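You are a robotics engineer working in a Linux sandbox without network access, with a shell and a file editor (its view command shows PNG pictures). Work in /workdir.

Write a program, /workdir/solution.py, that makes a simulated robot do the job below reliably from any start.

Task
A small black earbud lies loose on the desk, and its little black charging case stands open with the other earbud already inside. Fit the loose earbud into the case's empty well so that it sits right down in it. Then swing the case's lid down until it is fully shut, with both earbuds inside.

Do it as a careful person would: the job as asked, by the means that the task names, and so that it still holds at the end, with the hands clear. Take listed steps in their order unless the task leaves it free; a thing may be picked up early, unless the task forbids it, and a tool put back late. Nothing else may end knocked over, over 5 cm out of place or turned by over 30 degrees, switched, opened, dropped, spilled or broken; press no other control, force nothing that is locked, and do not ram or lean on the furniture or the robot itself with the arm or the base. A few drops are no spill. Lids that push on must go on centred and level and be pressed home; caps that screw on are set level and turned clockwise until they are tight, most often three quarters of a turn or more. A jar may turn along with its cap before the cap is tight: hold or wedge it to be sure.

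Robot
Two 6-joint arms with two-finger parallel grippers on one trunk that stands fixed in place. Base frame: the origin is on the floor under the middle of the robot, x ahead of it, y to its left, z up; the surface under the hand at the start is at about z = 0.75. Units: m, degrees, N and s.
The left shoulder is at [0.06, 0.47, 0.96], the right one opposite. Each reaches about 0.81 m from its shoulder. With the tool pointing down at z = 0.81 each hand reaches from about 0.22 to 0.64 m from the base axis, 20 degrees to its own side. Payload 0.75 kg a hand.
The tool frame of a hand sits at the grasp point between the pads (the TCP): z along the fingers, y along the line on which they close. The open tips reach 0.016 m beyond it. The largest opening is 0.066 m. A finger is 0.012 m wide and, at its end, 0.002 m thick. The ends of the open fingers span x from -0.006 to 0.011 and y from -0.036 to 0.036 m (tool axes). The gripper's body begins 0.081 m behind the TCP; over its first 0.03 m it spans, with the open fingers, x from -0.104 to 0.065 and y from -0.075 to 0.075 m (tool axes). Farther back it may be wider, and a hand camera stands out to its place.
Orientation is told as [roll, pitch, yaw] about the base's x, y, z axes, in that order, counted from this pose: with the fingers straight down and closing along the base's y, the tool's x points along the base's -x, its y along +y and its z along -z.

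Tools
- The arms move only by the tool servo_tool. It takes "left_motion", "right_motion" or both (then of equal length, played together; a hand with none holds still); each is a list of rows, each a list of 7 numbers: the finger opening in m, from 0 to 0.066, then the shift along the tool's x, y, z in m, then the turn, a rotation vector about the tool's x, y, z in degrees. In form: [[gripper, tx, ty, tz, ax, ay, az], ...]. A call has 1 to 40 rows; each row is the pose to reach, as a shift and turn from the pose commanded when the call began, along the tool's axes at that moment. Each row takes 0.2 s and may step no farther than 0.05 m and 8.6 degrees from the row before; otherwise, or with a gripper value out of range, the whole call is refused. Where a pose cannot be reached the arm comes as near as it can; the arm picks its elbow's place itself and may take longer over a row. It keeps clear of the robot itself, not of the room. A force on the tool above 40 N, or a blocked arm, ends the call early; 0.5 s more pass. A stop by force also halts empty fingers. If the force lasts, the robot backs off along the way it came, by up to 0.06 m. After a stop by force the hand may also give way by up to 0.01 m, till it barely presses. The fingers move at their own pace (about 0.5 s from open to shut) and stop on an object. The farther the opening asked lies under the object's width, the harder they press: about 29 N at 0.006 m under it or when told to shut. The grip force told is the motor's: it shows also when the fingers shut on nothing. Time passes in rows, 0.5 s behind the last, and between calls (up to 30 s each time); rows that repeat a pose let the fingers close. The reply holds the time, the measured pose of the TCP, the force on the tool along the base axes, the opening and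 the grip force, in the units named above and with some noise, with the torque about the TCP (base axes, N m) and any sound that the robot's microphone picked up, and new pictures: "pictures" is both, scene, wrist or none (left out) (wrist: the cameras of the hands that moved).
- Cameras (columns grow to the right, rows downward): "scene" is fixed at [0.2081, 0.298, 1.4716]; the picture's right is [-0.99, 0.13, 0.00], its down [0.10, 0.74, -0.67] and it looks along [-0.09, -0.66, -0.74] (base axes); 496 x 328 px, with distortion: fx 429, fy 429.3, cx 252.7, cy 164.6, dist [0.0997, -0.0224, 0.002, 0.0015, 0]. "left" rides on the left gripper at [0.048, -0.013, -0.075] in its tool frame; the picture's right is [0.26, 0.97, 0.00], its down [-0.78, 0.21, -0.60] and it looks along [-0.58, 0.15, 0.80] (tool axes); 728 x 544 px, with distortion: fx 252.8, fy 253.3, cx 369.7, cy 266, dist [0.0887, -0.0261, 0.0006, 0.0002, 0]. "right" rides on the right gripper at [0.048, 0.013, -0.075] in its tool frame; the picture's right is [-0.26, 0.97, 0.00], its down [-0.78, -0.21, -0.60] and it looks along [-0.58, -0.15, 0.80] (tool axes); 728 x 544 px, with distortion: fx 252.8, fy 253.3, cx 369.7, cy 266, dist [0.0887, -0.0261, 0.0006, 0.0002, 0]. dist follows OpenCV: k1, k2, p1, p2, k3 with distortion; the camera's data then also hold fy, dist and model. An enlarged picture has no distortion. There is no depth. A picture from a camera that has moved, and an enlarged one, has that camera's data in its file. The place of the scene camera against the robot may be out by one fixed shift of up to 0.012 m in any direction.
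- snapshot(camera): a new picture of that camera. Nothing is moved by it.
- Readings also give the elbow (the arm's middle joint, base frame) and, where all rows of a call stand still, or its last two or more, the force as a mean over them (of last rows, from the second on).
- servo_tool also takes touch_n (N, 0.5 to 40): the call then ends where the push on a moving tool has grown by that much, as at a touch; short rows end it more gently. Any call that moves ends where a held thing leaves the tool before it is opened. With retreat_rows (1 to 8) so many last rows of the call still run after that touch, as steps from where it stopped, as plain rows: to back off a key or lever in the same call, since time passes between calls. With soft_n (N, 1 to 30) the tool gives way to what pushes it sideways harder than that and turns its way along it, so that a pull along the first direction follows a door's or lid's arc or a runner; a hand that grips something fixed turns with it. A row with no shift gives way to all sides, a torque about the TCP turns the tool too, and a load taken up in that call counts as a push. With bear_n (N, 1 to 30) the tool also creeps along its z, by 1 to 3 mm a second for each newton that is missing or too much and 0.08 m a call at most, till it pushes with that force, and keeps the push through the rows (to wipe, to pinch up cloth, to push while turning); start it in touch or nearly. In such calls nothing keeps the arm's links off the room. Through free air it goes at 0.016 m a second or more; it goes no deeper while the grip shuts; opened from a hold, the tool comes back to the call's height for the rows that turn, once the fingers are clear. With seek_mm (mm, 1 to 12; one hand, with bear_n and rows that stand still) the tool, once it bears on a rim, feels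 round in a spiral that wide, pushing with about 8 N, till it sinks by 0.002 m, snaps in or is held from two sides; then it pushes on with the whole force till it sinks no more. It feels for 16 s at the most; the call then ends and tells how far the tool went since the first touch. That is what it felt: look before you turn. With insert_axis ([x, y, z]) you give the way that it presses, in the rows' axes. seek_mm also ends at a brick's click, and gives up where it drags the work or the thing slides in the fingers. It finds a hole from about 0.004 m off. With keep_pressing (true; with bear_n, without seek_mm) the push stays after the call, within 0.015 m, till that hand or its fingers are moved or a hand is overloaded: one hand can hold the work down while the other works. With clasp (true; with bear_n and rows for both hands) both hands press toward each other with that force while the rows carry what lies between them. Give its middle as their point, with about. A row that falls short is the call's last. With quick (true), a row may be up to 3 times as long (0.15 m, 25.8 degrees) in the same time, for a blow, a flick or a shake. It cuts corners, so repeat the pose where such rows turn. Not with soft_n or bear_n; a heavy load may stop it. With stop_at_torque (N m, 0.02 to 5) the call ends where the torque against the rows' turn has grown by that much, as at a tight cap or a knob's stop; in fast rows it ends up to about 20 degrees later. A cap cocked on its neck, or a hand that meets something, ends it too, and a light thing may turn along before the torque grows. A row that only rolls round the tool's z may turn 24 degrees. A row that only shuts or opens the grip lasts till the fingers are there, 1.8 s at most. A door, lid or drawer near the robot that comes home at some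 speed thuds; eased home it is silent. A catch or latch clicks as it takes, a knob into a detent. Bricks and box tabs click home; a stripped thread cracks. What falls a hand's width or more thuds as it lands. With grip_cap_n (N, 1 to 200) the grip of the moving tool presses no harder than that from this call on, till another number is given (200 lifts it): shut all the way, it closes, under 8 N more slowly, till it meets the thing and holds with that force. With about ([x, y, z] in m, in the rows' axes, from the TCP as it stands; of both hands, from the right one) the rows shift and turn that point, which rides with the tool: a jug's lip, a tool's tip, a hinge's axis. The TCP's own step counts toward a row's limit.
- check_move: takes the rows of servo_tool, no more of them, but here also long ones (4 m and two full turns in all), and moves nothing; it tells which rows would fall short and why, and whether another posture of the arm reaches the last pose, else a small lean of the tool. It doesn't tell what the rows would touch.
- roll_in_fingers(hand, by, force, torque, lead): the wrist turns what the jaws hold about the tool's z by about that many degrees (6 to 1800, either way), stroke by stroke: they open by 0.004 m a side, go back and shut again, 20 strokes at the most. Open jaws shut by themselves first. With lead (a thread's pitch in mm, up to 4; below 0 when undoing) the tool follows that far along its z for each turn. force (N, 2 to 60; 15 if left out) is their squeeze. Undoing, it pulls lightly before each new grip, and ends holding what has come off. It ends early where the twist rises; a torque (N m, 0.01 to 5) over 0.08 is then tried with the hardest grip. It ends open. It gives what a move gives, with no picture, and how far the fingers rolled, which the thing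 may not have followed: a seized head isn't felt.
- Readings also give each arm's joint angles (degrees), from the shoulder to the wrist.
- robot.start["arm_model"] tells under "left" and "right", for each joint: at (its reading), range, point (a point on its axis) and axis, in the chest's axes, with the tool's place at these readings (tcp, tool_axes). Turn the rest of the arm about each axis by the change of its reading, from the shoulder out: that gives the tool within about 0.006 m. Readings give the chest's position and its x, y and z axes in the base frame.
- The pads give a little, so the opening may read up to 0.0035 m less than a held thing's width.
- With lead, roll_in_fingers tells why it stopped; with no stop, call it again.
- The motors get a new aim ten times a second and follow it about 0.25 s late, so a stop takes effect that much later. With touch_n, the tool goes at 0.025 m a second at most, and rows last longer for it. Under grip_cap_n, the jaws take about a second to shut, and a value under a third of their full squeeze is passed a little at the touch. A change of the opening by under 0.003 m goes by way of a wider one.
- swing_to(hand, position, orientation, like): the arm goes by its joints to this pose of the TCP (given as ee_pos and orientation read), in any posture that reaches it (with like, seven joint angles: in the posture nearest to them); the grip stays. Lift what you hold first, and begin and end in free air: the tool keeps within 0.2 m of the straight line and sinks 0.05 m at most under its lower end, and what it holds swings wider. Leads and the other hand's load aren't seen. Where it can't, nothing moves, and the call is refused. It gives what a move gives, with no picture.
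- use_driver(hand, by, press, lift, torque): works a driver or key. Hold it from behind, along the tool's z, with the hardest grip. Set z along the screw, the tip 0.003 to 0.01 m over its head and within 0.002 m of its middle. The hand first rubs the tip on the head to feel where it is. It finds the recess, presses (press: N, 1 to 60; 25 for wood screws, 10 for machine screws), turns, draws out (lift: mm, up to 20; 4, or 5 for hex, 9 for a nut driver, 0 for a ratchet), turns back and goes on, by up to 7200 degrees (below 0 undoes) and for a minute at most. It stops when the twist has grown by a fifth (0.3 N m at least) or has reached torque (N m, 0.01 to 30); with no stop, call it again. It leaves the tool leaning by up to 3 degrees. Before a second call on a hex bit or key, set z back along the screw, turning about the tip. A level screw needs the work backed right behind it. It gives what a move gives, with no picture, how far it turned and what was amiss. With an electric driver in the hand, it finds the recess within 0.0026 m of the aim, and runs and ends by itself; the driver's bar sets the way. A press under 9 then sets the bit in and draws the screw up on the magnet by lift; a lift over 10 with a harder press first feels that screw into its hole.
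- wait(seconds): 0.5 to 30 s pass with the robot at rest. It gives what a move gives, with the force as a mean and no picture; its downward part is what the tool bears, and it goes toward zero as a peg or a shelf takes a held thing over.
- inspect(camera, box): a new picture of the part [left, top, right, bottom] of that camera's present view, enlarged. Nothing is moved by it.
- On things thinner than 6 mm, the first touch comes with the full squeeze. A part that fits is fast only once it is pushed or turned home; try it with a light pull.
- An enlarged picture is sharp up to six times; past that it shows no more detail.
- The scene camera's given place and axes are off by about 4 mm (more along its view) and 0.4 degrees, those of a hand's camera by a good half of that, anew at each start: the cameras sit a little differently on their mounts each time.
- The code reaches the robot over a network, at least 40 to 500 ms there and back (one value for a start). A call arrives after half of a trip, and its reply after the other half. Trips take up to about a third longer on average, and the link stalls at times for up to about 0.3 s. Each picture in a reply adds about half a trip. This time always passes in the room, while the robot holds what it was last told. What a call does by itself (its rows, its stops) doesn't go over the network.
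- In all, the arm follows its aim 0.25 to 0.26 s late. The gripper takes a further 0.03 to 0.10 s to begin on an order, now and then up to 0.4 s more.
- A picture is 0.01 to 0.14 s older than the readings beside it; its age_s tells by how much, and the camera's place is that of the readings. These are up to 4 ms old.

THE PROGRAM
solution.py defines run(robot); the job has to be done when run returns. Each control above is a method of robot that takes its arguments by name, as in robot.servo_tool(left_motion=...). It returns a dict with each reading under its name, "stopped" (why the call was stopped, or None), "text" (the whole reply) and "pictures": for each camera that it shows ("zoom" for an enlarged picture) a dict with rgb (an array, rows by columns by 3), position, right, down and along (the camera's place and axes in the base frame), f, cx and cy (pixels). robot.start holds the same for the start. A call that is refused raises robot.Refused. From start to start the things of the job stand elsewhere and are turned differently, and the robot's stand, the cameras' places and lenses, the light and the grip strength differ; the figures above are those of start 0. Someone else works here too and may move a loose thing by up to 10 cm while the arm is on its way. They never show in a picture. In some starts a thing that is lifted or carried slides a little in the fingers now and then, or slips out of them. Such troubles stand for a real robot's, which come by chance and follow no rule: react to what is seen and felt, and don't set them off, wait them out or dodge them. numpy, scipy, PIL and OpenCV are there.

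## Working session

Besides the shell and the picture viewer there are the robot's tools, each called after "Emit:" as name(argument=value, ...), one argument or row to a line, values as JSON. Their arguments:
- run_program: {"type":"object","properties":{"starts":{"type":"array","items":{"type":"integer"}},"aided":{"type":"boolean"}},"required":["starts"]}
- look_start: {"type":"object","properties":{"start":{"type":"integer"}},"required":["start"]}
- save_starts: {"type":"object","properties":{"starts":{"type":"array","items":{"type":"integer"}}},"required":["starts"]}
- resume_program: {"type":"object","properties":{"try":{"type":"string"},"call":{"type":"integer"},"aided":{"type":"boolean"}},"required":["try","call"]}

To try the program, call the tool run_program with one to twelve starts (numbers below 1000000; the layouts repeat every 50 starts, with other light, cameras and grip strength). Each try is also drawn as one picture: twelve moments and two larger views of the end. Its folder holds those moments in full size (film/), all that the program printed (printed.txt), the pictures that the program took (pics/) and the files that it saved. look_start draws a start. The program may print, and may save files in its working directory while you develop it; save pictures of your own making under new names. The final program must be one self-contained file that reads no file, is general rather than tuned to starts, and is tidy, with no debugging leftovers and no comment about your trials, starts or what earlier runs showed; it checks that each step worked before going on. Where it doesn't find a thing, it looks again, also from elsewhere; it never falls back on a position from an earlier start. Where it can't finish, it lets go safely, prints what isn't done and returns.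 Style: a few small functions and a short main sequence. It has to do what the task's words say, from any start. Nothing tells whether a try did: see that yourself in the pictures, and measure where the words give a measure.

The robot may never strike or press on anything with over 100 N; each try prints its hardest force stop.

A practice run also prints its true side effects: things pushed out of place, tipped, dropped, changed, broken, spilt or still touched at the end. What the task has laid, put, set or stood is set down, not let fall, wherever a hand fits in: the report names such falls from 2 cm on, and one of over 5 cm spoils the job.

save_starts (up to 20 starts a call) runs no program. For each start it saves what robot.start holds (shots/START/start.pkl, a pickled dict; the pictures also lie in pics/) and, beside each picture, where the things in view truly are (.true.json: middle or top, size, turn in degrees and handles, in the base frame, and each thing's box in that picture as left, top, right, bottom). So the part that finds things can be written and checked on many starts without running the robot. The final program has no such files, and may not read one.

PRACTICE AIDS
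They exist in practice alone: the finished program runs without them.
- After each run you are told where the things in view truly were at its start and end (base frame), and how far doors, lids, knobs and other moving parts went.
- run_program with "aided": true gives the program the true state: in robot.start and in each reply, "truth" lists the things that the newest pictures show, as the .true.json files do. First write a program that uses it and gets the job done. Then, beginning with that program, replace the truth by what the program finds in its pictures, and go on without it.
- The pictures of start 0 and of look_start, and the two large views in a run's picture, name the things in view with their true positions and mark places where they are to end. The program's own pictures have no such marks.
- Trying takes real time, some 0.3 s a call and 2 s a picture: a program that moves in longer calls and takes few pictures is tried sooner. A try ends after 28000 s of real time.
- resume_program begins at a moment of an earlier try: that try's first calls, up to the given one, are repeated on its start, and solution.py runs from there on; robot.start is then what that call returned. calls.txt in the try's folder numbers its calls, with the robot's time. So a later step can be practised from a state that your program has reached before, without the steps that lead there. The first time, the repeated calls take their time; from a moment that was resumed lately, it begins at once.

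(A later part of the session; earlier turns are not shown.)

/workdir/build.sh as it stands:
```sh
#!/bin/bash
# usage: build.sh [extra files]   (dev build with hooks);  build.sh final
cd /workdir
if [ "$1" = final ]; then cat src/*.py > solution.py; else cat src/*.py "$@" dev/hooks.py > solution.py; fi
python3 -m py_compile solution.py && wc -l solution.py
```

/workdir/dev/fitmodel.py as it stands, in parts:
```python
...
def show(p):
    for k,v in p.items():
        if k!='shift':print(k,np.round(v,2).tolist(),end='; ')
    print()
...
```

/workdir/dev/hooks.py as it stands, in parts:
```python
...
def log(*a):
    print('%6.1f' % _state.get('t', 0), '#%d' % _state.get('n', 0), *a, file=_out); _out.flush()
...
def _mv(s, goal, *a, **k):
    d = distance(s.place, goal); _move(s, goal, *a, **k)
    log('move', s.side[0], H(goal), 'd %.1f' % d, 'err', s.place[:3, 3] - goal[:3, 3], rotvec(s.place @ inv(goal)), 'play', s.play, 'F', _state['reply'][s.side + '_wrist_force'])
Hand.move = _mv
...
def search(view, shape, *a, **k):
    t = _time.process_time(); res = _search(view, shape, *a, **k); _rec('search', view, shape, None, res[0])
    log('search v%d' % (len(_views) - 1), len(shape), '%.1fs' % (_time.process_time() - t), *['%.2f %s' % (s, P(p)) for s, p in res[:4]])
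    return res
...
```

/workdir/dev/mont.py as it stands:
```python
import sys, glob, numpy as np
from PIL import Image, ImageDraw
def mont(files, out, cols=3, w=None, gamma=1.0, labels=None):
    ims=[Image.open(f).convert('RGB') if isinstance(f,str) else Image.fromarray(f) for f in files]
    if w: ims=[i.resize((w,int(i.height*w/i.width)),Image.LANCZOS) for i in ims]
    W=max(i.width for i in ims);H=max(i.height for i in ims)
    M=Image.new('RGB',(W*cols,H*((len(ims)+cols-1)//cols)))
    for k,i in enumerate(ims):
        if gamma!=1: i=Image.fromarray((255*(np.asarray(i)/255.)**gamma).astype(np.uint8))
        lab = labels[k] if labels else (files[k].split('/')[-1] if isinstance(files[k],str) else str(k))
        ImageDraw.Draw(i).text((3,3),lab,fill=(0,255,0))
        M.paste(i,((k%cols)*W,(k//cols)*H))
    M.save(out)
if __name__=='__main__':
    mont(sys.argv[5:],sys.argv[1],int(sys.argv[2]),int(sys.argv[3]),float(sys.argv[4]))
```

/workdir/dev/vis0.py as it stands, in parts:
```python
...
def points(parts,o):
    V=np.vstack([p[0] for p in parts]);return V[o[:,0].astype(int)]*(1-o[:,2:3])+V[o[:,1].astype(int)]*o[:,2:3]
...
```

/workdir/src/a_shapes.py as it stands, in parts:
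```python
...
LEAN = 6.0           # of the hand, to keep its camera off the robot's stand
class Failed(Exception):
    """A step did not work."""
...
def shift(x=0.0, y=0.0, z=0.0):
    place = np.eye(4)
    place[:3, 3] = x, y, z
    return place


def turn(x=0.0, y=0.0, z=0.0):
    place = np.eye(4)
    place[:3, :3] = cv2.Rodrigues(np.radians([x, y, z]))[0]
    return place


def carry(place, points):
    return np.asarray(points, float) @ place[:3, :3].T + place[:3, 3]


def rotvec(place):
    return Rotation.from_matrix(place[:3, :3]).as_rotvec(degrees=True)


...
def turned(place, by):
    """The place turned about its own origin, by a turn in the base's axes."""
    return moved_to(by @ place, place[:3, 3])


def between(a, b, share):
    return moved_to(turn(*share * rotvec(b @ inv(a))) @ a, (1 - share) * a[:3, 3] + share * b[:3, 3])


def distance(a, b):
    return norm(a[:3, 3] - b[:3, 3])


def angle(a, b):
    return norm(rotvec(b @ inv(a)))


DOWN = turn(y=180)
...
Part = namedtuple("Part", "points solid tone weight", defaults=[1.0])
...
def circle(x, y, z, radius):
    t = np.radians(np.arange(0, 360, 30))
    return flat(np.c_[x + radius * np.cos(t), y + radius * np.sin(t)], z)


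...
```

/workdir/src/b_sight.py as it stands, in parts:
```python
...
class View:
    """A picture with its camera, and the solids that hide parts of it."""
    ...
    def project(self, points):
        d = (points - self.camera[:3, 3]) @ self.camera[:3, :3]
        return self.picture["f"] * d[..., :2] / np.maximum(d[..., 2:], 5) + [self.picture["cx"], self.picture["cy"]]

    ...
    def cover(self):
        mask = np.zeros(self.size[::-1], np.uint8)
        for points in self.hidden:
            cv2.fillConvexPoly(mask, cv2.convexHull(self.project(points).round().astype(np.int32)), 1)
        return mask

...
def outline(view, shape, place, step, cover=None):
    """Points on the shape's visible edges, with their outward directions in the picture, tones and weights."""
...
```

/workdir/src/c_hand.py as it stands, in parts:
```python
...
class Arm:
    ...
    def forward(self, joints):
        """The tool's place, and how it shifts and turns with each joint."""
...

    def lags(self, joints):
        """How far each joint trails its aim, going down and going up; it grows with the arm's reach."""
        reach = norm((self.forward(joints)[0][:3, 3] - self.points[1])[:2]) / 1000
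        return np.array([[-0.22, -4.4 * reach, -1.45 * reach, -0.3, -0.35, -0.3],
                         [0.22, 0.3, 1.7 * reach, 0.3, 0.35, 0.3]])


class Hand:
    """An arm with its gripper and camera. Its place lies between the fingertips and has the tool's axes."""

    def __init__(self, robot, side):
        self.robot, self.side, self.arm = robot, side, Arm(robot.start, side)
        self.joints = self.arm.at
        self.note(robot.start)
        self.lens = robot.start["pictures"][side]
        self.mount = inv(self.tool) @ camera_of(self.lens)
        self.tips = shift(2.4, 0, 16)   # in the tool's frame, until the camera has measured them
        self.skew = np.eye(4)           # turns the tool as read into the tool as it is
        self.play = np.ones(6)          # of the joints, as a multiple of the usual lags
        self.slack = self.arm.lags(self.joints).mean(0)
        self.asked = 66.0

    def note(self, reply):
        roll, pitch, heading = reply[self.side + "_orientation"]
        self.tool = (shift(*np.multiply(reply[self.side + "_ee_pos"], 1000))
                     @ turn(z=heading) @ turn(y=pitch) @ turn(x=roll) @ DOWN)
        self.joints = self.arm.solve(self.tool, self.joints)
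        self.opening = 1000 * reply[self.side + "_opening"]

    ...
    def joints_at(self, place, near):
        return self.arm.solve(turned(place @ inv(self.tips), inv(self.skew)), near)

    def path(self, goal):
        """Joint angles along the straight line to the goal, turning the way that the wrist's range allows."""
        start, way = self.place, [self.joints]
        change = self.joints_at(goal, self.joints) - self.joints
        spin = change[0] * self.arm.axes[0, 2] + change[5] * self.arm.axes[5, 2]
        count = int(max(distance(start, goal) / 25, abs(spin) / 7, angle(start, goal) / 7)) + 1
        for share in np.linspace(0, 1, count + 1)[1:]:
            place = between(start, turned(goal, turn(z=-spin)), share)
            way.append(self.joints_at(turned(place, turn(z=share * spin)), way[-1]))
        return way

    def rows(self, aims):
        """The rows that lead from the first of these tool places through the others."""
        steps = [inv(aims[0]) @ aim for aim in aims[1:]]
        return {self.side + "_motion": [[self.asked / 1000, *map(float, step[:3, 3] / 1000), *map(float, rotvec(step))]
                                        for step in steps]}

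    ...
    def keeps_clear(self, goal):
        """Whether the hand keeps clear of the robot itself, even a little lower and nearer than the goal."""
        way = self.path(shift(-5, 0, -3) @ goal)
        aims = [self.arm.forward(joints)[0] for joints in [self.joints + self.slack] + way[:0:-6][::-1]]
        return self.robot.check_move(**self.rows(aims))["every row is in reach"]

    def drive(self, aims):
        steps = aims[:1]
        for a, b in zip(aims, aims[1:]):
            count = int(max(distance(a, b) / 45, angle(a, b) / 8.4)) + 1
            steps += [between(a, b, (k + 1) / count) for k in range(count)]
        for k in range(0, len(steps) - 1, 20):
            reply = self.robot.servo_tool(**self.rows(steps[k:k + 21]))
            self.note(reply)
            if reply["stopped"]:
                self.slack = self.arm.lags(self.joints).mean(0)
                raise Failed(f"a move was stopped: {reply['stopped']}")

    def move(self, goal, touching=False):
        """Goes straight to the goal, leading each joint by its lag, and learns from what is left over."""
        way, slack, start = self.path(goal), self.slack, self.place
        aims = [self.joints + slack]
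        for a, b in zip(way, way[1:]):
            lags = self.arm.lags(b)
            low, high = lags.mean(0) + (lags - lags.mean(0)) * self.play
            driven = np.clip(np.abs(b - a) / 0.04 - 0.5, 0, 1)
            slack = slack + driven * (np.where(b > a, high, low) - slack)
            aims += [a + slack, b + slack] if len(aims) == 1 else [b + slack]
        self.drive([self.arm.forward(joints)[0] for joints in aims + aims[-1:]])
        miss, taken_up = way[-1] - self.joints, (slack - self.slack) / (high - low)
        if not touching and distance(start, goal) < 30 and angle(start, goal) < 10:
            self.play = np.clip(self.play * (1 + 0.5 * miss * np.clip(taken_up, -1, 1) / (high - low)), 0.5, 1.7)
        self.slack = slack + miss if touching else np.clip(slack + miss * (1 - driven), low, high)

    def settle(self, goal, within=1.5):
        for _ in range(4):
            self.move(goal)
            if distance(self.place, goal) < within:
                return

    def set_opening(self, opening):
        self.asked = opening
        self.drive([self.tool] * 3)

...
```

Emit:
run_program(
  starts=[3],
  aided=true,
)

```text
start 3: the program ran to its end; ended at 135 s after 129 calls; force stops 0; side effects: none; picture: runs/012_start3/film.png
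truly, at the start (base frame, m): left earbud middle [0.271, -0.142, 0.759], turned 60.0 degrees; left earbud well top [0.28, -0.185, 0.754], turned -88.0 degrees; earbud case lid middle [0.309, -0.2, 0.784], turned to 105.0 degrees (shut 0.0, open 105.0); keyboard space key middle [0.393, 0.014, 0.759], slid to -0.0 (shut 0.0, open 0.002); keyboard n key middle [0.411, 0.003, 0.759], slid to -0.0 (shut 0.0, open 0.002); keyboard m key middle [0.41, -0.015, 0.759], slid to -0.0 (shut 0.0, open 0.002); keyboard b key middle [0.412, 0.022, 0.759], slid to -0.0 (shut 0.0, open 0.002); keyboard comma key middle [0.409, -0.034, 0.759], slid to -0.0 (shut 0.0, open 0.002); keyboard v key middle [0.413, 0.04, 0.759], slid to -0.0 (shut 0.0, open 0.002); keyboard right alt key middle [0.389, -0.06, 0.759], slid to -0.0 (shut 0.0, open 0.002); keyboard j key middle [0.429, -0.007, 0.759], slid to -0.0 (shut 0.0, open 0.002); keyboard h key middle [0.43, 0.011, 0.759], slid to -0.0 (shut 0.0, open 0.002); keyboard dot key middle [0.408, -0.052, 0.759], slid to -0.0 (shut 0.0, open 0.002); keyboard k key middle [0.428, -0.025, 0.759], slid to -0.0 (shut 0.0, open 0.002); keyboard g key middle [0.431, 0.03, 0.759], slid to -0.0 (shut 0.0, open 0.002); keyboard c key middle [0.414, 0.059, 0.759], slid to -0.0 (shut 0.0, open 0.002)
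truly, at the end (base frame, m): left earbud middle [0.271, -0.142, 0.759], turned 60.0 degrees; left earbud well top [0.28, -0.185, 0.754], turned -88.0 degrees; earbud case lid middle [0.309, -0.2, 0.784], turned to 105.0 degrees (shut 0.0, open 105.0); earbud case middle [0.28, -0.2, 0.759], turned -90.0 degrees; keyboard right control key middle [0.386, -0.116, 0.759], slid to -0.0 (shut 0.0, open 0.002); keyboard left arrow key middle [0.384, -0.143, 0.759], slid to -0.0 (shut 0.0, open 0.002); keyboard down arrow key middle [0.383, -0.162, 0.759], slid to -0.0 (shut 0.0, open 0.002); right earbud middle [0.28, -0.215, 0.763], turned -90.0 degrees; keyboard menu key middle [0.387, -0.088, 0.759], slid to -0.0 (shut 0.0, open 0.002); keyboard right arrow key middle [0.382, -0.18, 0.759], slid to -0.0 (shut 0.0, open 0.002); keyboard right shift key middle [0.405, -0.105, 0.759], slid to -0.0 (shut 0.0, open 0.002); keyboard right alt key middle [0.389, -0.06, 0.759], slid to -0.0 (shut 0.0, open 0.002); keyboard up arrow key middle [0.402, -0.163, 0.759], slid to -0.0 (shut 0.0, open 0.002); keyboard slash key middle [0.407, -0.071, 0.759], slid to -0.0 (shut 0.0, open 0.002); keyboard keypad zero key middle [0.38, -0.213, 0.759], slid to -0.0 (shut 0.0, open 0.002); keyboard enter key middle [0.423, -0.111, 0.759], slid to -0.0 (shut 0.0, open 0.002)
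truly, parts that move: earbud case lid turns from 0 (shut) to 105 (open) degrees: 105 at the start, 105 to 105 on the way, 105 at the end; keyboard space key slides from 0 (shut) to 2 (open) mm: -0 at the start, -0 to -0 on the way, -0 at the end; keyboard n key slides from 0 (shut) to 2 (open) mm: -0 at the start, -0 to -0 on the way, -0 at the end; keyboard m key slides from 0 (shut) to 2 (open) mm: -0 at the start, -0 to -0 on the way, -0 at the end; keyboard b key slides from 0 (shut) to 2 (open) mm: -0 at the start, -0 to -0 on the way, -0 at the end; keyboard comma key slides from 0 (shut) to 2 (open) mm: -0 at the start, -0 to -0 on the way, -0 at the end; keyboard v key slides from 0 (shut) to 2 (open) mm: -0 at the start, -0 to -0 on the way, -0 at the end; keyboard right alt key slides from 0 (shut) to 2 (open) mm: -0 at the start, -0 to -0 on the way, -0 at the end
```

```bash
cd /workdir; cat > dev/t_id3.py <<'E'
import pickle, numpy as np, cv2,glob
data=pickle.load(open(sorted(glob.glob('runs/*/id.pkl'))[-1],'rb'))
img=np.full((2*330,4*380,3),255,np.uint8)
cols=[(0,0,255),(0,160,0),(255,0,0),(0,160,200),(200,0,200),(0,0,0)]
for c,seq in enumerate(data):
    for j in range(3):
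        for i,w in ((0,1),(1,2)):
            pts=np.array([[c*380+5+k*12,250-(x[i][j,3]-seq[0][i][j,3])*22*(-1 if c==0 else 1)] for k,x in enumerate(seq)]).astype(np.int32); cv2.polylines(img,[pts],False,cols[j],w,cv2.LINE_AA)
    for j in range(6):
        for i,w in ((3,1),(2,2)):
            pts=np.array([[c*380+5+k*12,500-(x[i][j]-seq[0][i][j])*80] for k,x in enumerate(seq)]).astype(np.int32); cv2.polylines(img,[pts],False,cols[j],w,cv2.LINE_AA)
cv2.imwrite('/tmp/m.png',img)
E
python3 dev/t_id3.py
```

```text
(no output)
```

View /tmp/m.png

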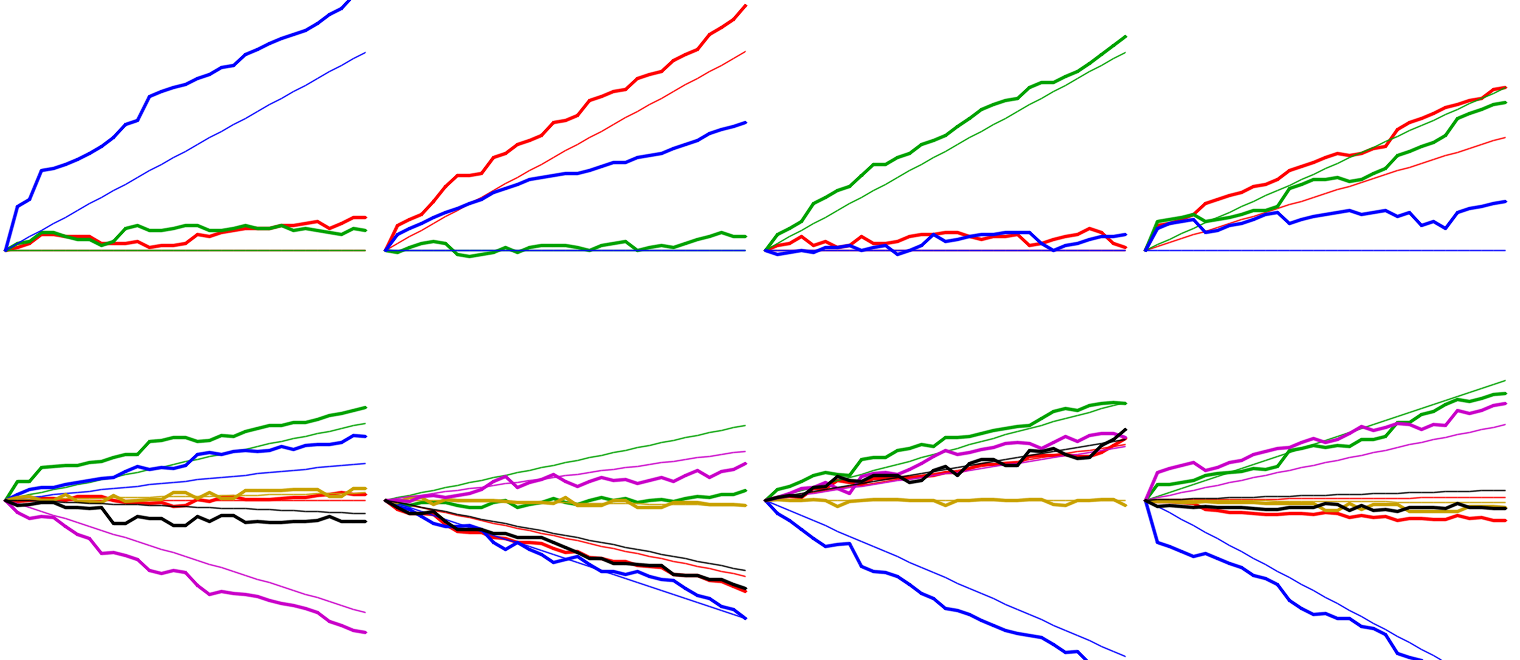

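```bash
cd /workdir; cat > dev/e9.py <<'E'

def run(robot):
    right, left = Hand(robot, 'right'), Hand(robot, 'left')
    left.move(shift(300, 250, 985) @ DOWN)
    data = []
    right.move(shift(280, -135, 850) @ turn(y=LEAN) @ DOWN)
    lags = right.arm.lags(right.joints); h = (lags[1] - lags[0]) / 2
    aim = right.joints + right.slack; mid = right.joints + lags.mean(0)
    for shares in ([1, 1, 1, 1, 1], [.99, .995, .997, .999, 1], [.2, .4, .6, .8, 1], [.6, .85, .95, .99, 1], [1] * 12, list(np.linspace(0, 1, 13)[1:])):
        seq = []; rng = np.random.default_rng(0)
        for k in range(36):
            a = mid + rng.choice([-1, 1], 6) * (h * 0.8 + rng.uniform(0, 0.5, 6))
            right.drive([right.arm.forward(aim + s * (a - aim))[0] for s in [0] + shares]); aim[:] = a
            r = _state['reply']
            seq.append(dict(t=r['t'], aim=a.copy(), q=right.joints.copy(), J=right.arm.forward(right.joints)[1]))
        data.append((seq, h, shares))
    _pk.dump(data, open('id.pkl', 'wb'))
E
./build.sh dev/e9.py
cat > dev/t_id4.py <<'E'
import pickle, numpy as np, cv2,glob
exec(open('dev/t_id.py').read().split('img=')[0])
for seq,h,sh in pickle.load(open(sorted(glob.glob('runs/*/id.pkl'))[-1],'rb')):
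    R=[];E=[]
    for j in range(6):
        o=np.mean([x['aim'][j]-x['q'][j] for x in seq])
        r=least_squares(sim,[o,h[j],10],args=(seq,j),bounds=([-5,0,0.2],[5,3,200])); R.append([*r.x,np.std(r.fun)]); E.append(r.fun)
    R=np.array(R); print(np.array(sh)[:5],len(sh),'h',R[:,1],'T',R[:,2].round(0),'rms',R[:,3].round(3)*100,'cart',(seq[0]['J']@np.array(E)).std(1))
E
```

```text
555 solution.py
```

Emit:
run_program(
  starts=[5],
  aided=true,
)

```text
start 5: the program ran to its end; ended at 476 s after 218 calls; force stops 0; side effects: none; picture: runs/013_start5/film.png
truly, at the start (base frame, m): left earbud middle [0.262, 0.078, 0.759], turned 175.0 degrees; left earbud well top [0.28, -0.135, 0.754], turned -88.0 degrees; earbud case lid middle [0.309, -0.15, 0.784], turned to 105.0 degrees (shut 0.0, open 105.0); keyboard keypad enter key middle [0.387, -0.209, 0.759], slid to -0.0 (shut 0.0, open 0.002); right earbud middle [0.28, -0.165, 0.763], turned -90.0 degrees; keyboard keypad dot key middle [0.379, -0.19, 0.759], slid to -0.0 (shut 0.0, open 0.002); keyboard keypad three key middle [0.397, -0.191, 0.759], slid to -0.0 (shut 0.0, open 0.002); earbud case middle [0.28, -0.15, 0.759], turned -90.0 degrees; keyboard keypad plus key middle [0.424, -0.211, 0.759], slid to -0.0 (shut 0.0, open 0.002); keyboard keypad zero key middle [0.38, -0.163, 0.759], slid to -0.0 (shut 0.0, open 0.002); keyboard keypad six key middle [0.416, -0.192, 0.759], slid to -0.0 (shut 0.0, open 0.002); keyboard keypad two key middle [0.398, -0.173, 0.759], slid to -0.0 (shut 0.0, open 0.002); upper mouse button middle [0.474, -0.408, 0.813], slid to -0.0 (shut 0.0, open 0.001); keyboard keypad five key middle [0.417, -0.174, 0.759], slid to -0.0 (shut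 0.0, open 0.002); keyboard keypad nine key middle [0.434, -0.193, 0.759], slid to -0.0 (shut 0.0, open 0.002); keyboard keypad one key middle [0.399, -0.154, 0.759], slid to -0.0 (shut 0.0, open 0.002)
truly, at the end (base frame, m): left earbud middle [0.262, 0.078, 0.759], turned 175.0 degrees; left earbud well top [0.28, -0.135, 0.754], turned -88.0 degrees; earbud case lid middle [0.309, -0.15, 0.784], turned to 105.0 degrees (shut 0.0, open 105.0); earbud case middle [0.28, -0.15, 0.759], turned -90.0 degrees; right earbud middle [0.28, -0.165, 0.763], turned -90.0 degrees; keyboard right arrow key middle [0.382, -0.13, 0.759], slid to -0.0 (shut 0.0, open 0.002); keyboard down arrow key middle [0.383, -0.112, 0.759], slid to -0.0 (shut 0.0, open 0.002); keyboard keypad zero key middle [0.38, -0.163, 0.759], slid to -0.0 (shut 0.0, open 0.002); keyboard left arrow key middle [0.384, -0.093, 0.759], slid to -0.0 (shut 0.0, open 0.002); keyboard keypad dot key middle [0.379, -0.19, 0.759], slid to -0.0 (shut 0.0, open 0.002); keyboard up arrow key middle [0.402, -0.113, 0.759], slid to -0.0 (shut 0.0, open 0.002); keyboard keypad one key middle [0.399, -0.154, 0.759], slid to -0.0 (shut 0.0, open 0.002); keyboard right control key middle [0.386, -0.066, 0.759], slid to -0.0 (shut 0.0, open 0.002); keyboard keypad two key middle [0.398, -0.173, 0.759], slid to -0.0 (shut 0.0, open 0.002); keyboard keypad three key middle [0.397, -0.191, 0.759], slid to -0.0 (shut 0.0, open 0.002); keyboard keypad enter key middle [0.387, -0.209, 0.759], slid to -0.0 (shut 0.0, open 0.002)
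truly, parts that move: earbud case lid turns from 0 (shut) to 105 (open) degrees: 105 at the start, 105 to 105 on the way, 105 at the end; keyboard keypad enter key slides from 0 (shut) to 2 (open) mm: -0 at the start, -0 to -0 on the way, -0 at the end; keyboard keypad dot key slides from 0 (shut) to 2 (open) mm: -0 at the start, -0 to -0 on the way, -0 at the end; keyboard keypad three key slides from 0 (shut) to 2 (open) mm: -0 at the start, -0 to -0 on the way, -0 at the end; keyboard keypad plus key slides from 0 (shut) to 2 (open) mm: -0 at the start, -0 to -0 on the way, -0 at the end; keyboard keypad zero key slides from 0 (shut) to 2 (open) mm: -0 at the start, -0 to -0 on the way, -0 at the end; keyboard keypad six key slides from 0 (shut) to 2 (open) mm: -0 at the start, -0 to -0 on the way, -0 at the end; keyboard keypad two key slides from 0 (shut) to 2 (open) mm: -0 at the start, -0 to -0 on the way, -0 at the end
```

```bash
cd /workdir; python3 dev/t_id4.py
```

```text
[1 1 1 1 1] 5 h [0.12 1.09 0.54 0.1  0.19 0.09] T [  9.  22.   5.   3. 200. 200.] rms [ 9.8 13.6 20.7 12.3 16.3 16.9] cart [0.64 0.9  0.97 0.13 0.13 0.15]
[0.99 0.99 1.   1.   1.  ] 5 h [0.16 0.98 0.39 0.22 0.23 0.4 ] T [ 2. 90.  5.  1.  3.  1.] rms [ 8.1 11.3 17.2 13.1 18.7 14.8] cart [0.56 0.59 0.77 0.12 0.13 0.1 ]
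[0.2 0.4 0.6 0.8 1. ] 5 h [0.2  1.07 0.58 0.18 0.49 1.79] T [ 2. 22.  3.  3.  1.  0.] rms [ 9.2  8.5 14.8 11.2 16.2 16.1] cart [0.52 0.61 0.62 0.12 0.11 0.12]
[0.6  0.85 0.95 0.99 1.  ] 5 h [0.13 1.07 0.37 0.75 0.38 0.12] T [ 4. 25.  4.  0.  1.  4.] rms [ 9.3  8.3 14.2  9.1 16.1 14.3] cart [0.58 0.66 0.48 0.13 0.12 0.17]
[1 1 1 1 1] 12 h [0.13 0.99 0.4  0.1  0.23 0.17] T [  5.  52.   4. 200.   8. 200.] rms [15.9 11.9 20.6 10.1 17.1 22.2] cart [1.19 0.83 0.72 0.15 0.13 0.15]
[0.08 0.17 0.25 0.33 0.42] 12 h [0.17 1.11 0.61 0.13 0.14 0.07] T [  1.  23.   2.   4. 200.  86.] rms [ 7.3  9.1 16.5 10.9 18.8 18.6] cart [0.56 0.82 0.81 0.14 0.12 0.16]
```

```bash
cd /workdir; python3 - <<'E'
s=open('src/c_hand.py').read()
a=s.index('    def lags(self'); b=s.index('class Hand')
s=s[:a]+'''    def lag(self, joints, heading=0.0):
        """How far the joints trail their aims: by their sag and, heading up (1) or down (-1), by their friction."""
        reach = norm((self.forward(joints)[0][:3, 3] - self.points[1])[:2]) / 1000
        return np.array([0, -2.05 * reach, 0, 0, 0, 0]) + heading * np.array([0.14, 2.4 * reach, 0.9 * reach, 0.12, 0.2, 0.14])


'''+s[b:]
s=s.replace('''        self.play = np.ones(6)          # of the joints, as a multiple of the usual lags
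        self.slack = self.arm.lags(self.joints).mean(0)
''','''        self.aim = self.joints + self.arm.lag(self.joints)
''')
a=s.index('    def path(self'); b=s.index('    def rows(')
s=s[:a]+'''    def path(self, goal):
        """Joint angles along the straight line to the goal, turning the way that the wrist's range allows."""
        start, way = self.place, [self.joints]
        change = self.joints_at(goal, self.joints) - self.joints
        spin = change[0] * self.arm.axes[0, 2] + change[5] * self.arm.axes[5, 2]
        count = int(max(distance(start, goal) / 25, abs(spin) / 7, angle(start, goal) / 7)) + 1
        for share in np.linspace(0, 1, count + 1)[1:]:
            place = between(start, turned(goal, turn(z=-spin)), share)
            way.append(self.joints_at(turned(place, turn(z=share * spin)), way[-1]))
        return way

'''+s[b:]
s=s.replace("[self.joints + self.slack] + way","[self.aim] + way")
a=s.index('    def drive(self'); b=s.index('    def settle(')
s=s[:a]+'''    def drive(self, aims):
        """Leads the joints' aim through these angles."""
        places = [self.arm.forward(joints)[0] for joints in [self.aim] + aims]
        steps, self.aim = places[:1], aims[-1]
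        for a, b in zip(places, places[1:]):
            count = int(max(distance(a, b) / 45, angle(a, b) / 8.4)) + 1
            steps += [between(a, b, (k + 1) / count) for k in range(count)]
        for k in range(0, len(steps) - 1, 20):
            reply = self.robot.servo_tool(**self.rows(steps[k:k + 21]))
            self.note(reply)
            if reply["stopped"]:
                self.aim = self.joints + self.arm.lag(self.joints)
                raise Failed(f"a move was stopped: {reply['stopped']}")

    def move(self, goal, touching=False):
        """Goes straight to the goal with each joint led by its lag, and ends with the joints at ease."""
        way, aims = self.path(goal), []
        for a, b in zip(way, way[1:]):
            lead = self.arm.lag(b, np.clip((b - a) / 0.08, -1, 1))
            aims += [b + lead] if aims else [a + lead, b + lead]
        rest = self.arm.lag(b)
        self.drive(aims[:-1] + [b + left * (a - b) + lead for left in (0.4, 0.1, 0.01, 0)]
                   + [b + rest + left * (lead - rest) for left in (0.3, 0.05, 0)])
        if not touching:
            self.aim = self.joints + rest + np.clip((b - self.joints) / 2, -0.1, 0.1)

'''+s[b:]
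s=s.replace("self.drive([self.tool] * 3)","self.drive([self.aim] * 2)")
open('src/c_hand.py','w').write(s)
h=open('dev/hooks.py').read().replace("'play', s.play, ","")
open('dev/hooks.py','w').write(h)
E
cat > dev/e6.py <<'E'

def run(robot):
    right, left = Hand(robot, 'right'), Hand(robot, 'left')
    left.move(shift(300, 250, 985) @ DOWN)
    rng = np.random.default_rng(0)
    for c in (shift(280, -135, 830), shift(260, 30, 800)):
      c = c @ turn(y=LEAN) @ DOWN
      right.settle(c, 0.7)
      for k in range(5):
        d = rng.normal(size=3) * [3, 3, 1]
        right.settle(shift(*d) @ shift(z=20) @ c, 0.7)
        for h in (10, 0):
            d += rng.normal(size=3) * 0.7
            right.settle(shift(*d) @ shift(z=h) @ c, 0.7)
        a = right.place; right.note(robot.wait(seconds=3)); log('creep', right.place[:3, 3] - a[:3, 3])
E
./build.sh dev/e6.py
cat > dev/t_mv.py <<'E'
import sys,re,numpy as np
np.set_printoptions(precision=2,suppress=True,linewidth=200)
D=[];C=[]
for f in sys.argv[1:]:
  for l in open(f):
    m=re.search(r' d ([\d.]+) err \[(.*?)\] \[(.*?)\]',l)
    if m: D.append([float(m[1]),*map(float,m[2].split()),*map(float,m[3].split())])
    m=re.search(r'creep \[(.*?)\]',l)
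    if m: C.append(list(map(float,m[1].split())))
D=np.array(D)
for lo,hi in ((0,1.5),(1.5,4),(4,15),(15,40),(40,999)):
    d=D[(D[:,0]>=lo)&(D[:,0]<hi)]
    if len(d): print(lo,hi,len(d),'mean',d[:,1:4].mean(0),'std',d[:,1:].std(0),'norm med/max',np.median(np.linalg.norm(d[:,1:4],axis=1)).round(2),np.linalg.norm(d[:,1:4],axis=1).max().round(2))
if C: print('creep',np.mean(C,0),np.std(C,0))
E
```

```text
549 solution.py
```

Emit:
run_program(
  starts=[0],
  aided=true,
)

```text
start 0: the program ran to its end; ended at 315 s after 118 calls; force stops 0; side effects: none; picture: runs/014_start0/film.png
truly, at the start (base frame, m): left earbud middle [0.246, -0.07, 0.759], turned 6.0 degrees; left earbud well top [0.28, -0.135, 0.754], turned -88.0 degrees; earbud case lid middle [0.309, -0.15, 0.784], turned to 105.0 degrees (shut 0.0, open 105.0); left monitor power button middle [0.493, -0.266, 1.101], slid to -0.0 (shut 0.0, open 0.002); keyboard right alt key middle [0.389, -0.01, 0.759], slid to -0.0 (shut 0.0, open 0.002); keyboard menu key middle [0.387, -0.038, 0.759], slid to -0.0 (shut 0.0, open 0.002); keyboard dot key middle [0.408, -0.002, 0.759], slid to -0.0 (shut 0.0, open 0.002); keyboard slash key middle [0.407, -0.021, 0.759], slid to -0.0 (shut 0.0, open 0.002); keyboard comma key middle [0.409, 0.016, 0.759], slid to -0.0 (shut 0.0, open 0.002); keyboard right control key middle [0.386, -0.066, 0.759], slid to -0.0 (shut 0.0, open 0.002); keyboard m key middle [0.41, 0.035, 0.759], slid to -0.0 (shut 0.0, open 0.002); keyboard right shift key middle [0.405, -0.055, 0.759], slid to -0.0 (shut 0.0, open 0.002); keyboard semicolon key middle [0.426, -0.012, 0.759], slid to -0.0 (shut 0.0, open 0.002); keyboard l key middle [0.427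, 0.006, 0.759], slid to -0.0 (shut 0.0, open 0.002); keyboard quote key middle [0.425, -0.031, 0.759], slid to -0.0 (shut 0.0, open 0.002); keyboard space key middle [0.393, 0.064, 0.759], slid to -0.0 (shut 0.0, open 0.002)
truly, at the end (base frame, m): left earbud middle [0.243, -0.138, 0.759], turned 4.0 degrees; left earbud well top [0.28, -0.135, 0.754], turned -88.0 degrees; earbud case lid middle [0.309, -0.15, 0.784], turned to 105.0 degrees (shut 0.0, open 105.0); keyboard right alt key middle [0.389, -0.01, 0.759], slid to -0.0 (shut 0.0, open 0.002); keyboard space key middle [0.393, 0.064, 0.759], slid to -0.0 (shut 0.0, open 0.002); keyboard menu key middle [0.387, -0.038, 0.759], slid to -0.0 (shut 0.0, open 0.002); keyboard comma key middle [0.409, 0.016, 0.759], slid to -0.0 (shut 0.0, open 0.002); keyboard m key middle [0.41, 0.035, 0.759], slid to -0.0 (shut 0.0, open 0.002); keyboard dot key middle [0.408, -0.002, 0.759], slid to -0.0 (shut 0.0, open 0.002); keyboard n key middle [0.411, 0.053, 0.759], slid to -0.0 (shut 0.0, open 0.002); keyboard slash key middle [0.407, -0.021, 0.759], slid to -0.0 (shut 0.0, open 0.002); keyboard b key middle [0.412, 0.072, 0.759], slid to -0.0 (shut 0.0, open 0.002); keyboard right control key middle [0.386, -0.066, 0.759], slid to -0.0 (shut 0.0, open 0.002); keyboard v key middle [0.413, 0.09, 0.759], slid to -0.0 (shut 0.0, open 0.002); keyboard k key middle [0.428, 0.025, 0.759], slid to -0.0 (shut 0.0, open 0.002); keyboard l key middle [0.427, 0.006, 0.759], slid to -0.0 (shut 0.0, open 0.002)
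truly, parts that move: earbud case lid turns from 0 (shut) to 105 (open) degrees: 105 at the start, 105 to 105 on the way, 105 at the end; left monitor power button slides from 0 (shut) to 2 (open) mm: -0 at the start, -0 to -0 on the way, -0 at the end; keyboard right alt key slides from 0 (shut) to 2 (open) mm: -0 at the start, -0 to -0 on the way, -0 at the end; keyboard menu key slides from 0 (shut) to 2 (open) mm: -0 at the start, -0 to -0 on the way, -0 at the end; keyboard dot key slides from 0 (shut) to 2 (open) mm: -0 at the start, -0 to -0 on the way, -0 at the end; keyboard slash key slides from 0 (shut) to 2 (open) mm: -0 at the start, -0 to -0 on the way, -0 at the end; keyboard comma key slides from 0 (shut) to 2 (open) mm: -0 at the start, -0 to -0 on the way, -0 at the end; keyboard right control key slides from 0 (shut) to 2 (open) mm: -0 at the start, -0 to -0 on the way, -0 at the end
```

```bash
cd /workdir; python3 dev/t_mv.py runs/014*/log.txt; echo old; python3 dev/t_mv.py runs/010_start0/log.txt; grep move runs/014*/log.txt | cut -c1-130 | sed -n 3,30p
```

```text
0 1.5 29 mean [0.03 0.07 0.13] std [0.56 0.76 0.97 0.14 0.11 0.11] norm med/max 1.23 2.86
1.5 4 41 mean [-0.   -0.02 -0.03] std [0.54 0.93 1.67 0.18 0.1  0.12] norm med/max 1.49 5.48
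4 15 25 mean [0.05 0.   0.37] std [0.49 0.89 1.92 0.18 0.13 0.12] norm med/max 1.63 4.36
15 40 10 mean [-0.03  0.07 -1.08] std [0.82 0.93 1.79 0.23 0.13 0.07] norm med/max 1.78 3.86
40 999 3 mean [ 0.43 -0.94 -1.1 ] std [0.7  1.17 1.54 0.17 0.08 0.2 ] norm med/max 2.82 2.98
creep [0.13 0.29 0.42] [0.18 0.24 0.34]
old
0 1.5 38 mean [ 0.06 -0.05  0.03] std [0.73 0.92 0.84 0.16 0.18 0.23] norm med/max 1.17 3.37
1.5 4 33 mean [-0.    0.28  0.14] std [0.86 1.22 1.41 0.21 0.22 0.21] norm med/max 1.79 3.57
4 15 19 mean [ 0.13 -0.29  0.07] std [0.99 1.25 1.02 0.19 0.19 0.22] norm med/max 1.22 4.31
15 40 6 mean [-0.05 -1.   -1.11] std [0.68 1.17 0.6  0.16 0.12 0.16] norm med/max 1.84 3.36
40 999 4 mean [-0.25  0.49 -1.69] std [1.39 2.3  2.13 0.18 0.16 0.23] norm med/max 3.6 5.0
creep [-0.14  0.12  0.1 ] [0.47 0.68 0.82]
  12.0 #3 move r [280.0 -135.0 830.0 | yaw 0.0 tilt 6.0] d 3.0 err [0.6  1.41 0.82] [ 0.1  -0.2   0.19] F [-0.2, -0.9, 0.5]
  14.5 #4 move r [280.0 -135.0 830.0 | yaw 0.0 tilt 6.0] d 1.7 err [ 0.27 -0.1  -0.27] [ 0.  -0.1  0. ] F [-0.5, -1.4, -0.9]
  17.0 #5 move r [280.4 -135.4 850.6 | yaw 0.0 tilt 6.0] d 20.9 err [ 1.08 -1.79 -2.88] [-0.3   0.3   0.03] F [3.3, 4.0, -1.5]
  19.5 #6 move r [280.4 -135.4 850.6 | yaw 0.0 tilt 6.0] d 3.6 err [-0.34  0.3  -0.5 ] [0. 0. 0.] F [2.8, 5.5, -0.9]
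  22.0 #7 move r [280.5 -135.8 840.9 | yaw 0.0 tilt 6.0] d 9.3 err [ 0.06 -0.1   1.15] [ 0.1   0.1  -0.01] F [-3.5, -5.1, -1.8]
  24.6 #8 move r [280.5 -135.8 840.9 | yaw 0.0 tilt 6.0] d 1.2 err [-0.38  0.81  0.84] [ 0.1  -0.1  -0.11] F [3.5, 3.8, -1.0]
  27.1 #9 move r [280.5 -135.8 840.9 | yaw 0.0 tilt 6.0] d 1.2 err [-0.28  0.35  0.14] [-0.1  -0.1  -0.09] F [2.7, 4.4, -0.3]
  29.6 #10 move r [281.4 -135.1 830.4 | yaw 0.0 tilt 6.0] d 10.7 err [-0.12 -0.59  0.24] [0. 0. 0.] F [-4.5, -5.1, -1.9]
  36.0 #12 move r [276.2 -136.9 850.0 | yaw 0.0 tilt 6.0] d 19.7 err [-0.32 -0.31 -2.49] [-0.3   0.2  -0.07] F [3.5, 7.8, -0.5]
  38.5 #13 move r [276.2 -136.9 850.0 | yaw 0.0 tilt 6.0] d 2.5 err [ 0.28 -0.2   0.21] [ 0.1   0.2  -0.01] F [3.4, 4.3, -1.3]
  41.0 #14 move r [274.6 -137.0 839.2 | yaw 0.0 tilt 6.0] d 11.2 err [ 0.62 -0.36  1.76] [ 0.1  -0.2   0.19] F [-5.1, -6.7, -1.6]
  43.5 #15 move r [274.6 -137.0 839.2 | yaw 0.0 tilt 6.0] d 1.9 err [-0.16 -0.11 -0.42] [-0.1   0.1   0.11] F [3.1, 4.1, 0.4]
  46.0 #16 move r [274.1 -137.4 828.9 | yaw 0.0 tilt 6.0] d 9.8 err [-0.07  0.72  0.78] [ 0.1  -0.2   0.09] F [-1.8, -1.9, -3.0]
  48.5 #17 move r [274.1 -137.4 828.9 | yaw 0.0 tilt 6.0] d 1.1 err [ 0.18 -0.08  0.79] [0.1  0.   0.09] F [-4.4, -5.6, -2.0]
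  51.0 #18 move r [274.1 -137.4 828.9 | yaw 0.0 tilt 6.0] d 0.8 err [-0.2   0.5  -0.22] [ 0.  -0.1  0. ] F [-1.1, -0.3, -2.6]
  57.4 #20 move r [281.2 -131.9 849.9 | yaw 0.0 tilt 6.0] d 22.6 err [-0.72 -0.39 -0.73] [ 0.1   0.1  -0.11] F [-3.6, -3.5, -1.3]
  59.9 #21 move r [281.2 -131.9 849.9 | yaw 0.0 tilt 6.0] d 1.1 err [0.91 0.87 1.07] [-0.   0.   0.1] F [-3.0, -4.0, -2.3]
  62.4 #22 move r [281.2 -131.9 849.9 | yaw 0.0 tilt 6.0] d 1.6 err [ 0.13 -0.31 -1.64] [-0.  -0.1 -0.2] F [6.0, 7.2, -0.3]
  64.9 #23 move r [281.2 -131.9 849.9 | yaw 0.0 tilt 6.0] d 1.7 err [-0.42 -0.67  0.07] [-0.2   0.1  -0.18] F [-2.6, -3.0, -2.8]
  67.4 #24 move r [282.2 -132.3 840.1 | yaw 0.0 tilt 6.0] d 9.9 err [-0.41 -0.38 -0.36] [-0.1   0.2  -0.19] F [0.0, -0.7, -2.8]
  69.9 #25 move r [282.8 -132.3 829.6 | yaw 0.0 tilt 6.0] d 10.2 err [-0.06 -0.34  1.23] [ 0.  -0.1  0.2] F [-4.3, -5.1, -1.3]
  72.5 #26 move r [282.8 -132.3 829.6 | yaw 0.0 tilt 6.0] d 1.3 err [-0.21  0.67 -0.95] [0.  0.1 0. ] F [-1.5, -1.4, -3.1]
  75.0 #27 move r [282.8 -132.3 829.6 | yaw 0.0 tilt 6.0] d 1.2 err [-0.41 -0.23 -0.95] [-0.   0.1  0.1] F [-0.6, 0.0, -3.5]
  77.5 #28 move r [282.8 -132.3 829.6 | yaw 0.0 tilt 6.0] d 1.1 err [1.3  0.47 1.22] [ 0.  -0.3  0.1] F [4.9, 5.6, -1.0]
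  83.9 #30 move r [277.2 -136.4 850.2 | yaw 0.0 tilt 6.0] d 21.2 err [-1.55  0.07 -0.37] [-0.   0.2  0.1] F [-0.2, 0.5, -1.7]
  86.4 #31 move r [277.2 -136.4 850.2 | yaw 0.0 tilt 6.0] d 1.6 err [0.41 0.44 0.12] [ 0.2  -0.   -0.22] F [4.3, 5.5, 0.5]
  89.0 #32 move r [276.5 -136.5 840.1 | yaw 0.0 tilt 6.0] d 10.3 err [-0.03 -0.64  1.02] [-0.2  -0.2   0.12] F [-1.5, -1.8, -2.3]
  91.5 #33 move r [276.5 -136.5 840.1 | yaw 0.0 tilt 6.0] d 1.2 err [-0.01 -0.03  1.04] [0.2  0.1  0.08] F [-1.6, -1.7, -3.0]
```

```bash
cd /workdir; grep -E "move|creep" runs/014*/log.txt | cut -c8-110 | sed -n 55,90p
```

```text
#55 move r [260.0 30.0 800.0 | yaw 0.0 tilt 6.0] d 1.6 err [ 0.74 -0.91 -2.16] [-0.   0.   0.1] F [-2.0
#56 move r [260.0 30.0 800.0 | yaw 0.0 tilt 6.0] d 2.5 err [0.47 2.45 3.93] [ 0.2  -0.1   0.08] F [5.8,
#57 move r [260.0 30.0 800.0 | yaw 0.0 tilt 6.0] d 4.7 err [-0.29 -1.56 -2.05] [-0.2   0.1   0.02] F [-
#58 move r [259.1 34.4 822.0 | yaw 0.0 tilt 6.0] d 24.7 err [-0.35 -0.48 -3.81] [-0.4   0.1  -0.06] F [
#59 move r [259.1 34.4 822.0 | yaw 0.0 tilt 6.0] d 3.9 err [-0.39 -0.41  0.57] [ 0.2  -0.1  -0.12] F [2
#60 move r [259.1 34.4 822.0 | yaw 0.0 tilt 6.0] d 0.8 err [ 0.18  0.6  -0.42] [-0.1   0.    0.01] F [1
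#61 move r [259.1 34.4 822.0 | yaw 0.0 tilt 6.0] d 0.8 err [-0.62 -0.77  0.48] [0. 0. 0.] F [-3.5, -7.3
#62 move r [260.3 35.3 812.2 | yaw 0.0 tilt 6.0] d 10.5 err [0.12 1.03 2.03] [ 0.1   0.   -0.01] F [-1.
#63 move r [260.3 35.3 812.2 | yaw 0.0 tilt 6.0] d 2.3 err [ 0.22 -0.19 -0.97] [0. 0. 0.] F [0.4, 1.2, 
#64 move r [260.3 35.3 812.2 | yaw 0.0 tilt 6.0] d 1.0 err [0.42 0.53 1.43] [ 0.1   0.   -0.01] F [-6.5
#65 move r [260.3 35.3 812.2 | yaw 0.0 tilt 6.0] d 1.6 err [-0.15  0.2  -0.18] [ 0.  -0.1  0.1] F [1.4,
#66 move r [259.5 35.3 802.7 | yaw 0.0 tilt 6.0] d 9.4 err [ 0.04 -0.21 -1.62] [-0.1   0.1  -0.09] F [1
#67 move r [259.5 35.3 802.7 | yaw 0.0 tilt 6.0] d 1.6 err [ 0.37  0.11 -0.13] [0. 0. 0.] F [0.1, 1.8, 
#68 creep [0.13 0.21 0.29]
#69 move r [256.1 31.2 820.4 | yaw 0.0 tilt 6.0] d 18.5 err [-0.85 -0.21 -1.58] [-0.1   0.2   0.01] F [
#70 move r [256.1 31.2 820.4 | yaw 0.0 tilt 6.0] d 1.8 err [0.66 0.11 1.79] [ 0.  -0.2  0.1] F [-6.7, -
#71 move r [256.1 31.2 820.4 | yaw 0.0 tilt 6.0] d 1.9 err [-0.62 -1.04 -1.68] [-0.2   0.1   0.02] F [-
#72 move r [256.1 31.2 820.4 | yaw 0.0 tilt 6.0] d 2.1 err [ 0.33  0.96 -0.1 ] [ 0.2  -0.1   0.08] F [6
#73 move r [256.6 30.4 810.0 | yaw 0.0 tilt 6.0] d 10.5 err [0.62 0.36 4.27] [0.1  0.   0.19] F [-6.2, 
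#74 move r [256.6 30.4 810.0 | yaw 0.0 tilt 6.0] d 4.3 err [-0.64 -0.92 -4.21] [-0.3   0.2  -0.27] F [-
#75 move r [256.6 30.4 810.0 | yaw 0.0 tilt 6.0] d 4.4 err [ 0.37  0.51 -0.14] [ 0.2  -0.2  -0.12] F [3
#76 move r [256.3 29.5 801.2 | yaw 0.0 tilt 6.0] d 8.8 err [-0.58 -0.13  1.45] [ 0.   0.  -0.1] F [-3.7
#77 move r [256.3 29.5 801.2 | yaw 0.0 tilt 6.0] d 1.6 err [0.25 1.65 1.65] [ 0.3  -0.1  -0.03] F [6.2,
#78 move r [256.3 29.5 801.2 | yaw 0.0 tilt 6.0] d 2.3 err [-0.13 -1.59 -1.03] [-0.2   0.2  -0.08] F [-
#79 move r [256.3 29.5 801.2 | yaw 0.0 tilt 6.0] d 1.9 err [0.62 0.92 1.45] [ 0.2   0.   -0.02] F [-2.1
#80 creep [0.1  0.23 0.4 ]
#81 move r [258.5 31.0 819.7 | yaw 0.0 tilt 6.0] d 16.8 err [ 0.83  0.41 -1.5 ] [-0.   0.   0.1] F [8.2
#82 move r [258.5 31.0 819.7 | yaw 0.0 tilt 6.0] d 1.8 err [-1.27 -0.12  0.4 ] [-0.1  -0.    0.11] F [-
#83 move r [258.5 31.0 819.7 | yaw 0.0 tilt 6.0] d 1.3 err [0.86 0.73 0.09] [ 0.1  -0.1   0.09] F [0.1,
#84 move r [258.5 31.0 819.7 | yaw 0.0 tilt 6.0] d 1.1 err [-0.6  -0.61 -1.8 ] [-0.1   0.1   0.01] F [-
#85 move r [259.6 31.9 810.2 | yaw 0.0 tilt 6.0] d 8.1 err [0.42 0.12 2.15] [ 0.1   0.   -0.01] F [-5.1
#86 move r [259.6 31.9 810.2 | yaw 0.0 tilt 6.0] d 2.2 err [-0.48 -0.74  0.45] [-0.1   0.    0.01] F [2
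#87 move r [259.6 31.9 810.2 | yaw 0.0 tilt 6.0] d 1.0 err [0.07 1.07 0.84] [ 0.3  -0.2  -0.03] F [-3.4
#88 move r [259.6 31.9 810.2 | yaw 0.0 tilt 6.0] d 1.4 err [-0.01 -0.29 -0.14] [-0.3   0.1   0.03] F [-
#89 move r [258.1 31.9 800.7 | yaw 0.0 tilt 6.0] d 9.5 err [ 0.54 -1.12 -4.02] [-0.3   0.1  -0.07] F [4
#90 move r [258.1 31.9 800.7 | yaw 0.0 tilt 6.0] d 4.2 err [-1.01  1.14  2.07] [ 0.3  -0.1  -0.13] F [4
```

```bash
cd /workdir; cat > dev/show.py <<'E'
"""usage: show.py rundir cols width v0 v1 ...  -> /tmp/m.png"""
import sys,pickle,glob; sys.path.insert(0,'/workdir/dev')
exec(open('/workdir/src/a_shapes.py').read()+open('/workdir/src/b_sight.py').read())
from mont import mont
np.set_printoptions(precision=2,suppress=True,linewidth=200)
def load(run): return pickle.load(open(sorted(glob.glob(f'/workdir/runs/{run}*/views.pkl'))[-1],'rb'))
def view_of(r):
    pic=dict(r['pic'],rgb=np.ascontiguousarray(cv2.imdecode(r['jpg'],1)[...,::-1])); return View(pic,r['camera'],r['hidden']),[Part(*p) for p in r['shape']]
def draw(v,shape,place,img=None,col=(0,255,0)):
    if img is None: img=np.ascontiguousarray((255*(v.picture['rgb']/255.)**0.65).astype(np.uint8))
    pts=outline(v,shape,place,5,v.cover())[0]
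    for p in v.project(carry(place,pts)): cv2.circle(img,tuple(np.round(p*8).astype(int)),9,col,-1,cv2.LINE_AA,3)
    return img
def P(place): return '[%.1f %.1f %.1f | %.1f %.1f %.1f]' % (*place[:3, 3], *rotvec(place))
if __name__=='__main__':
    V=load(sys.argv[1]); ims=[];labs=[]
    for k in sys.argv[4:]:
        img=None
        for kk,col in zip(k.split('+'),[(0,255,0),(255,0,255),(0,200,255)]):
            r=V[int(kk)]; v,shape=view_of(r); img=draw(v,shape,r['res'][1],img,col)
        ims.append(img); labs.append('v%s #%d %.2f'%(k,r['n'],r['res'][0]))
    mont(ims,'/tmp/m.png',int(sys.argv[2]),int(sys.argv[3]),1.0,labs)
E
python3 dev/show.py 010_start0 2 700 0 1 5 8
```

```text
(no output)
```

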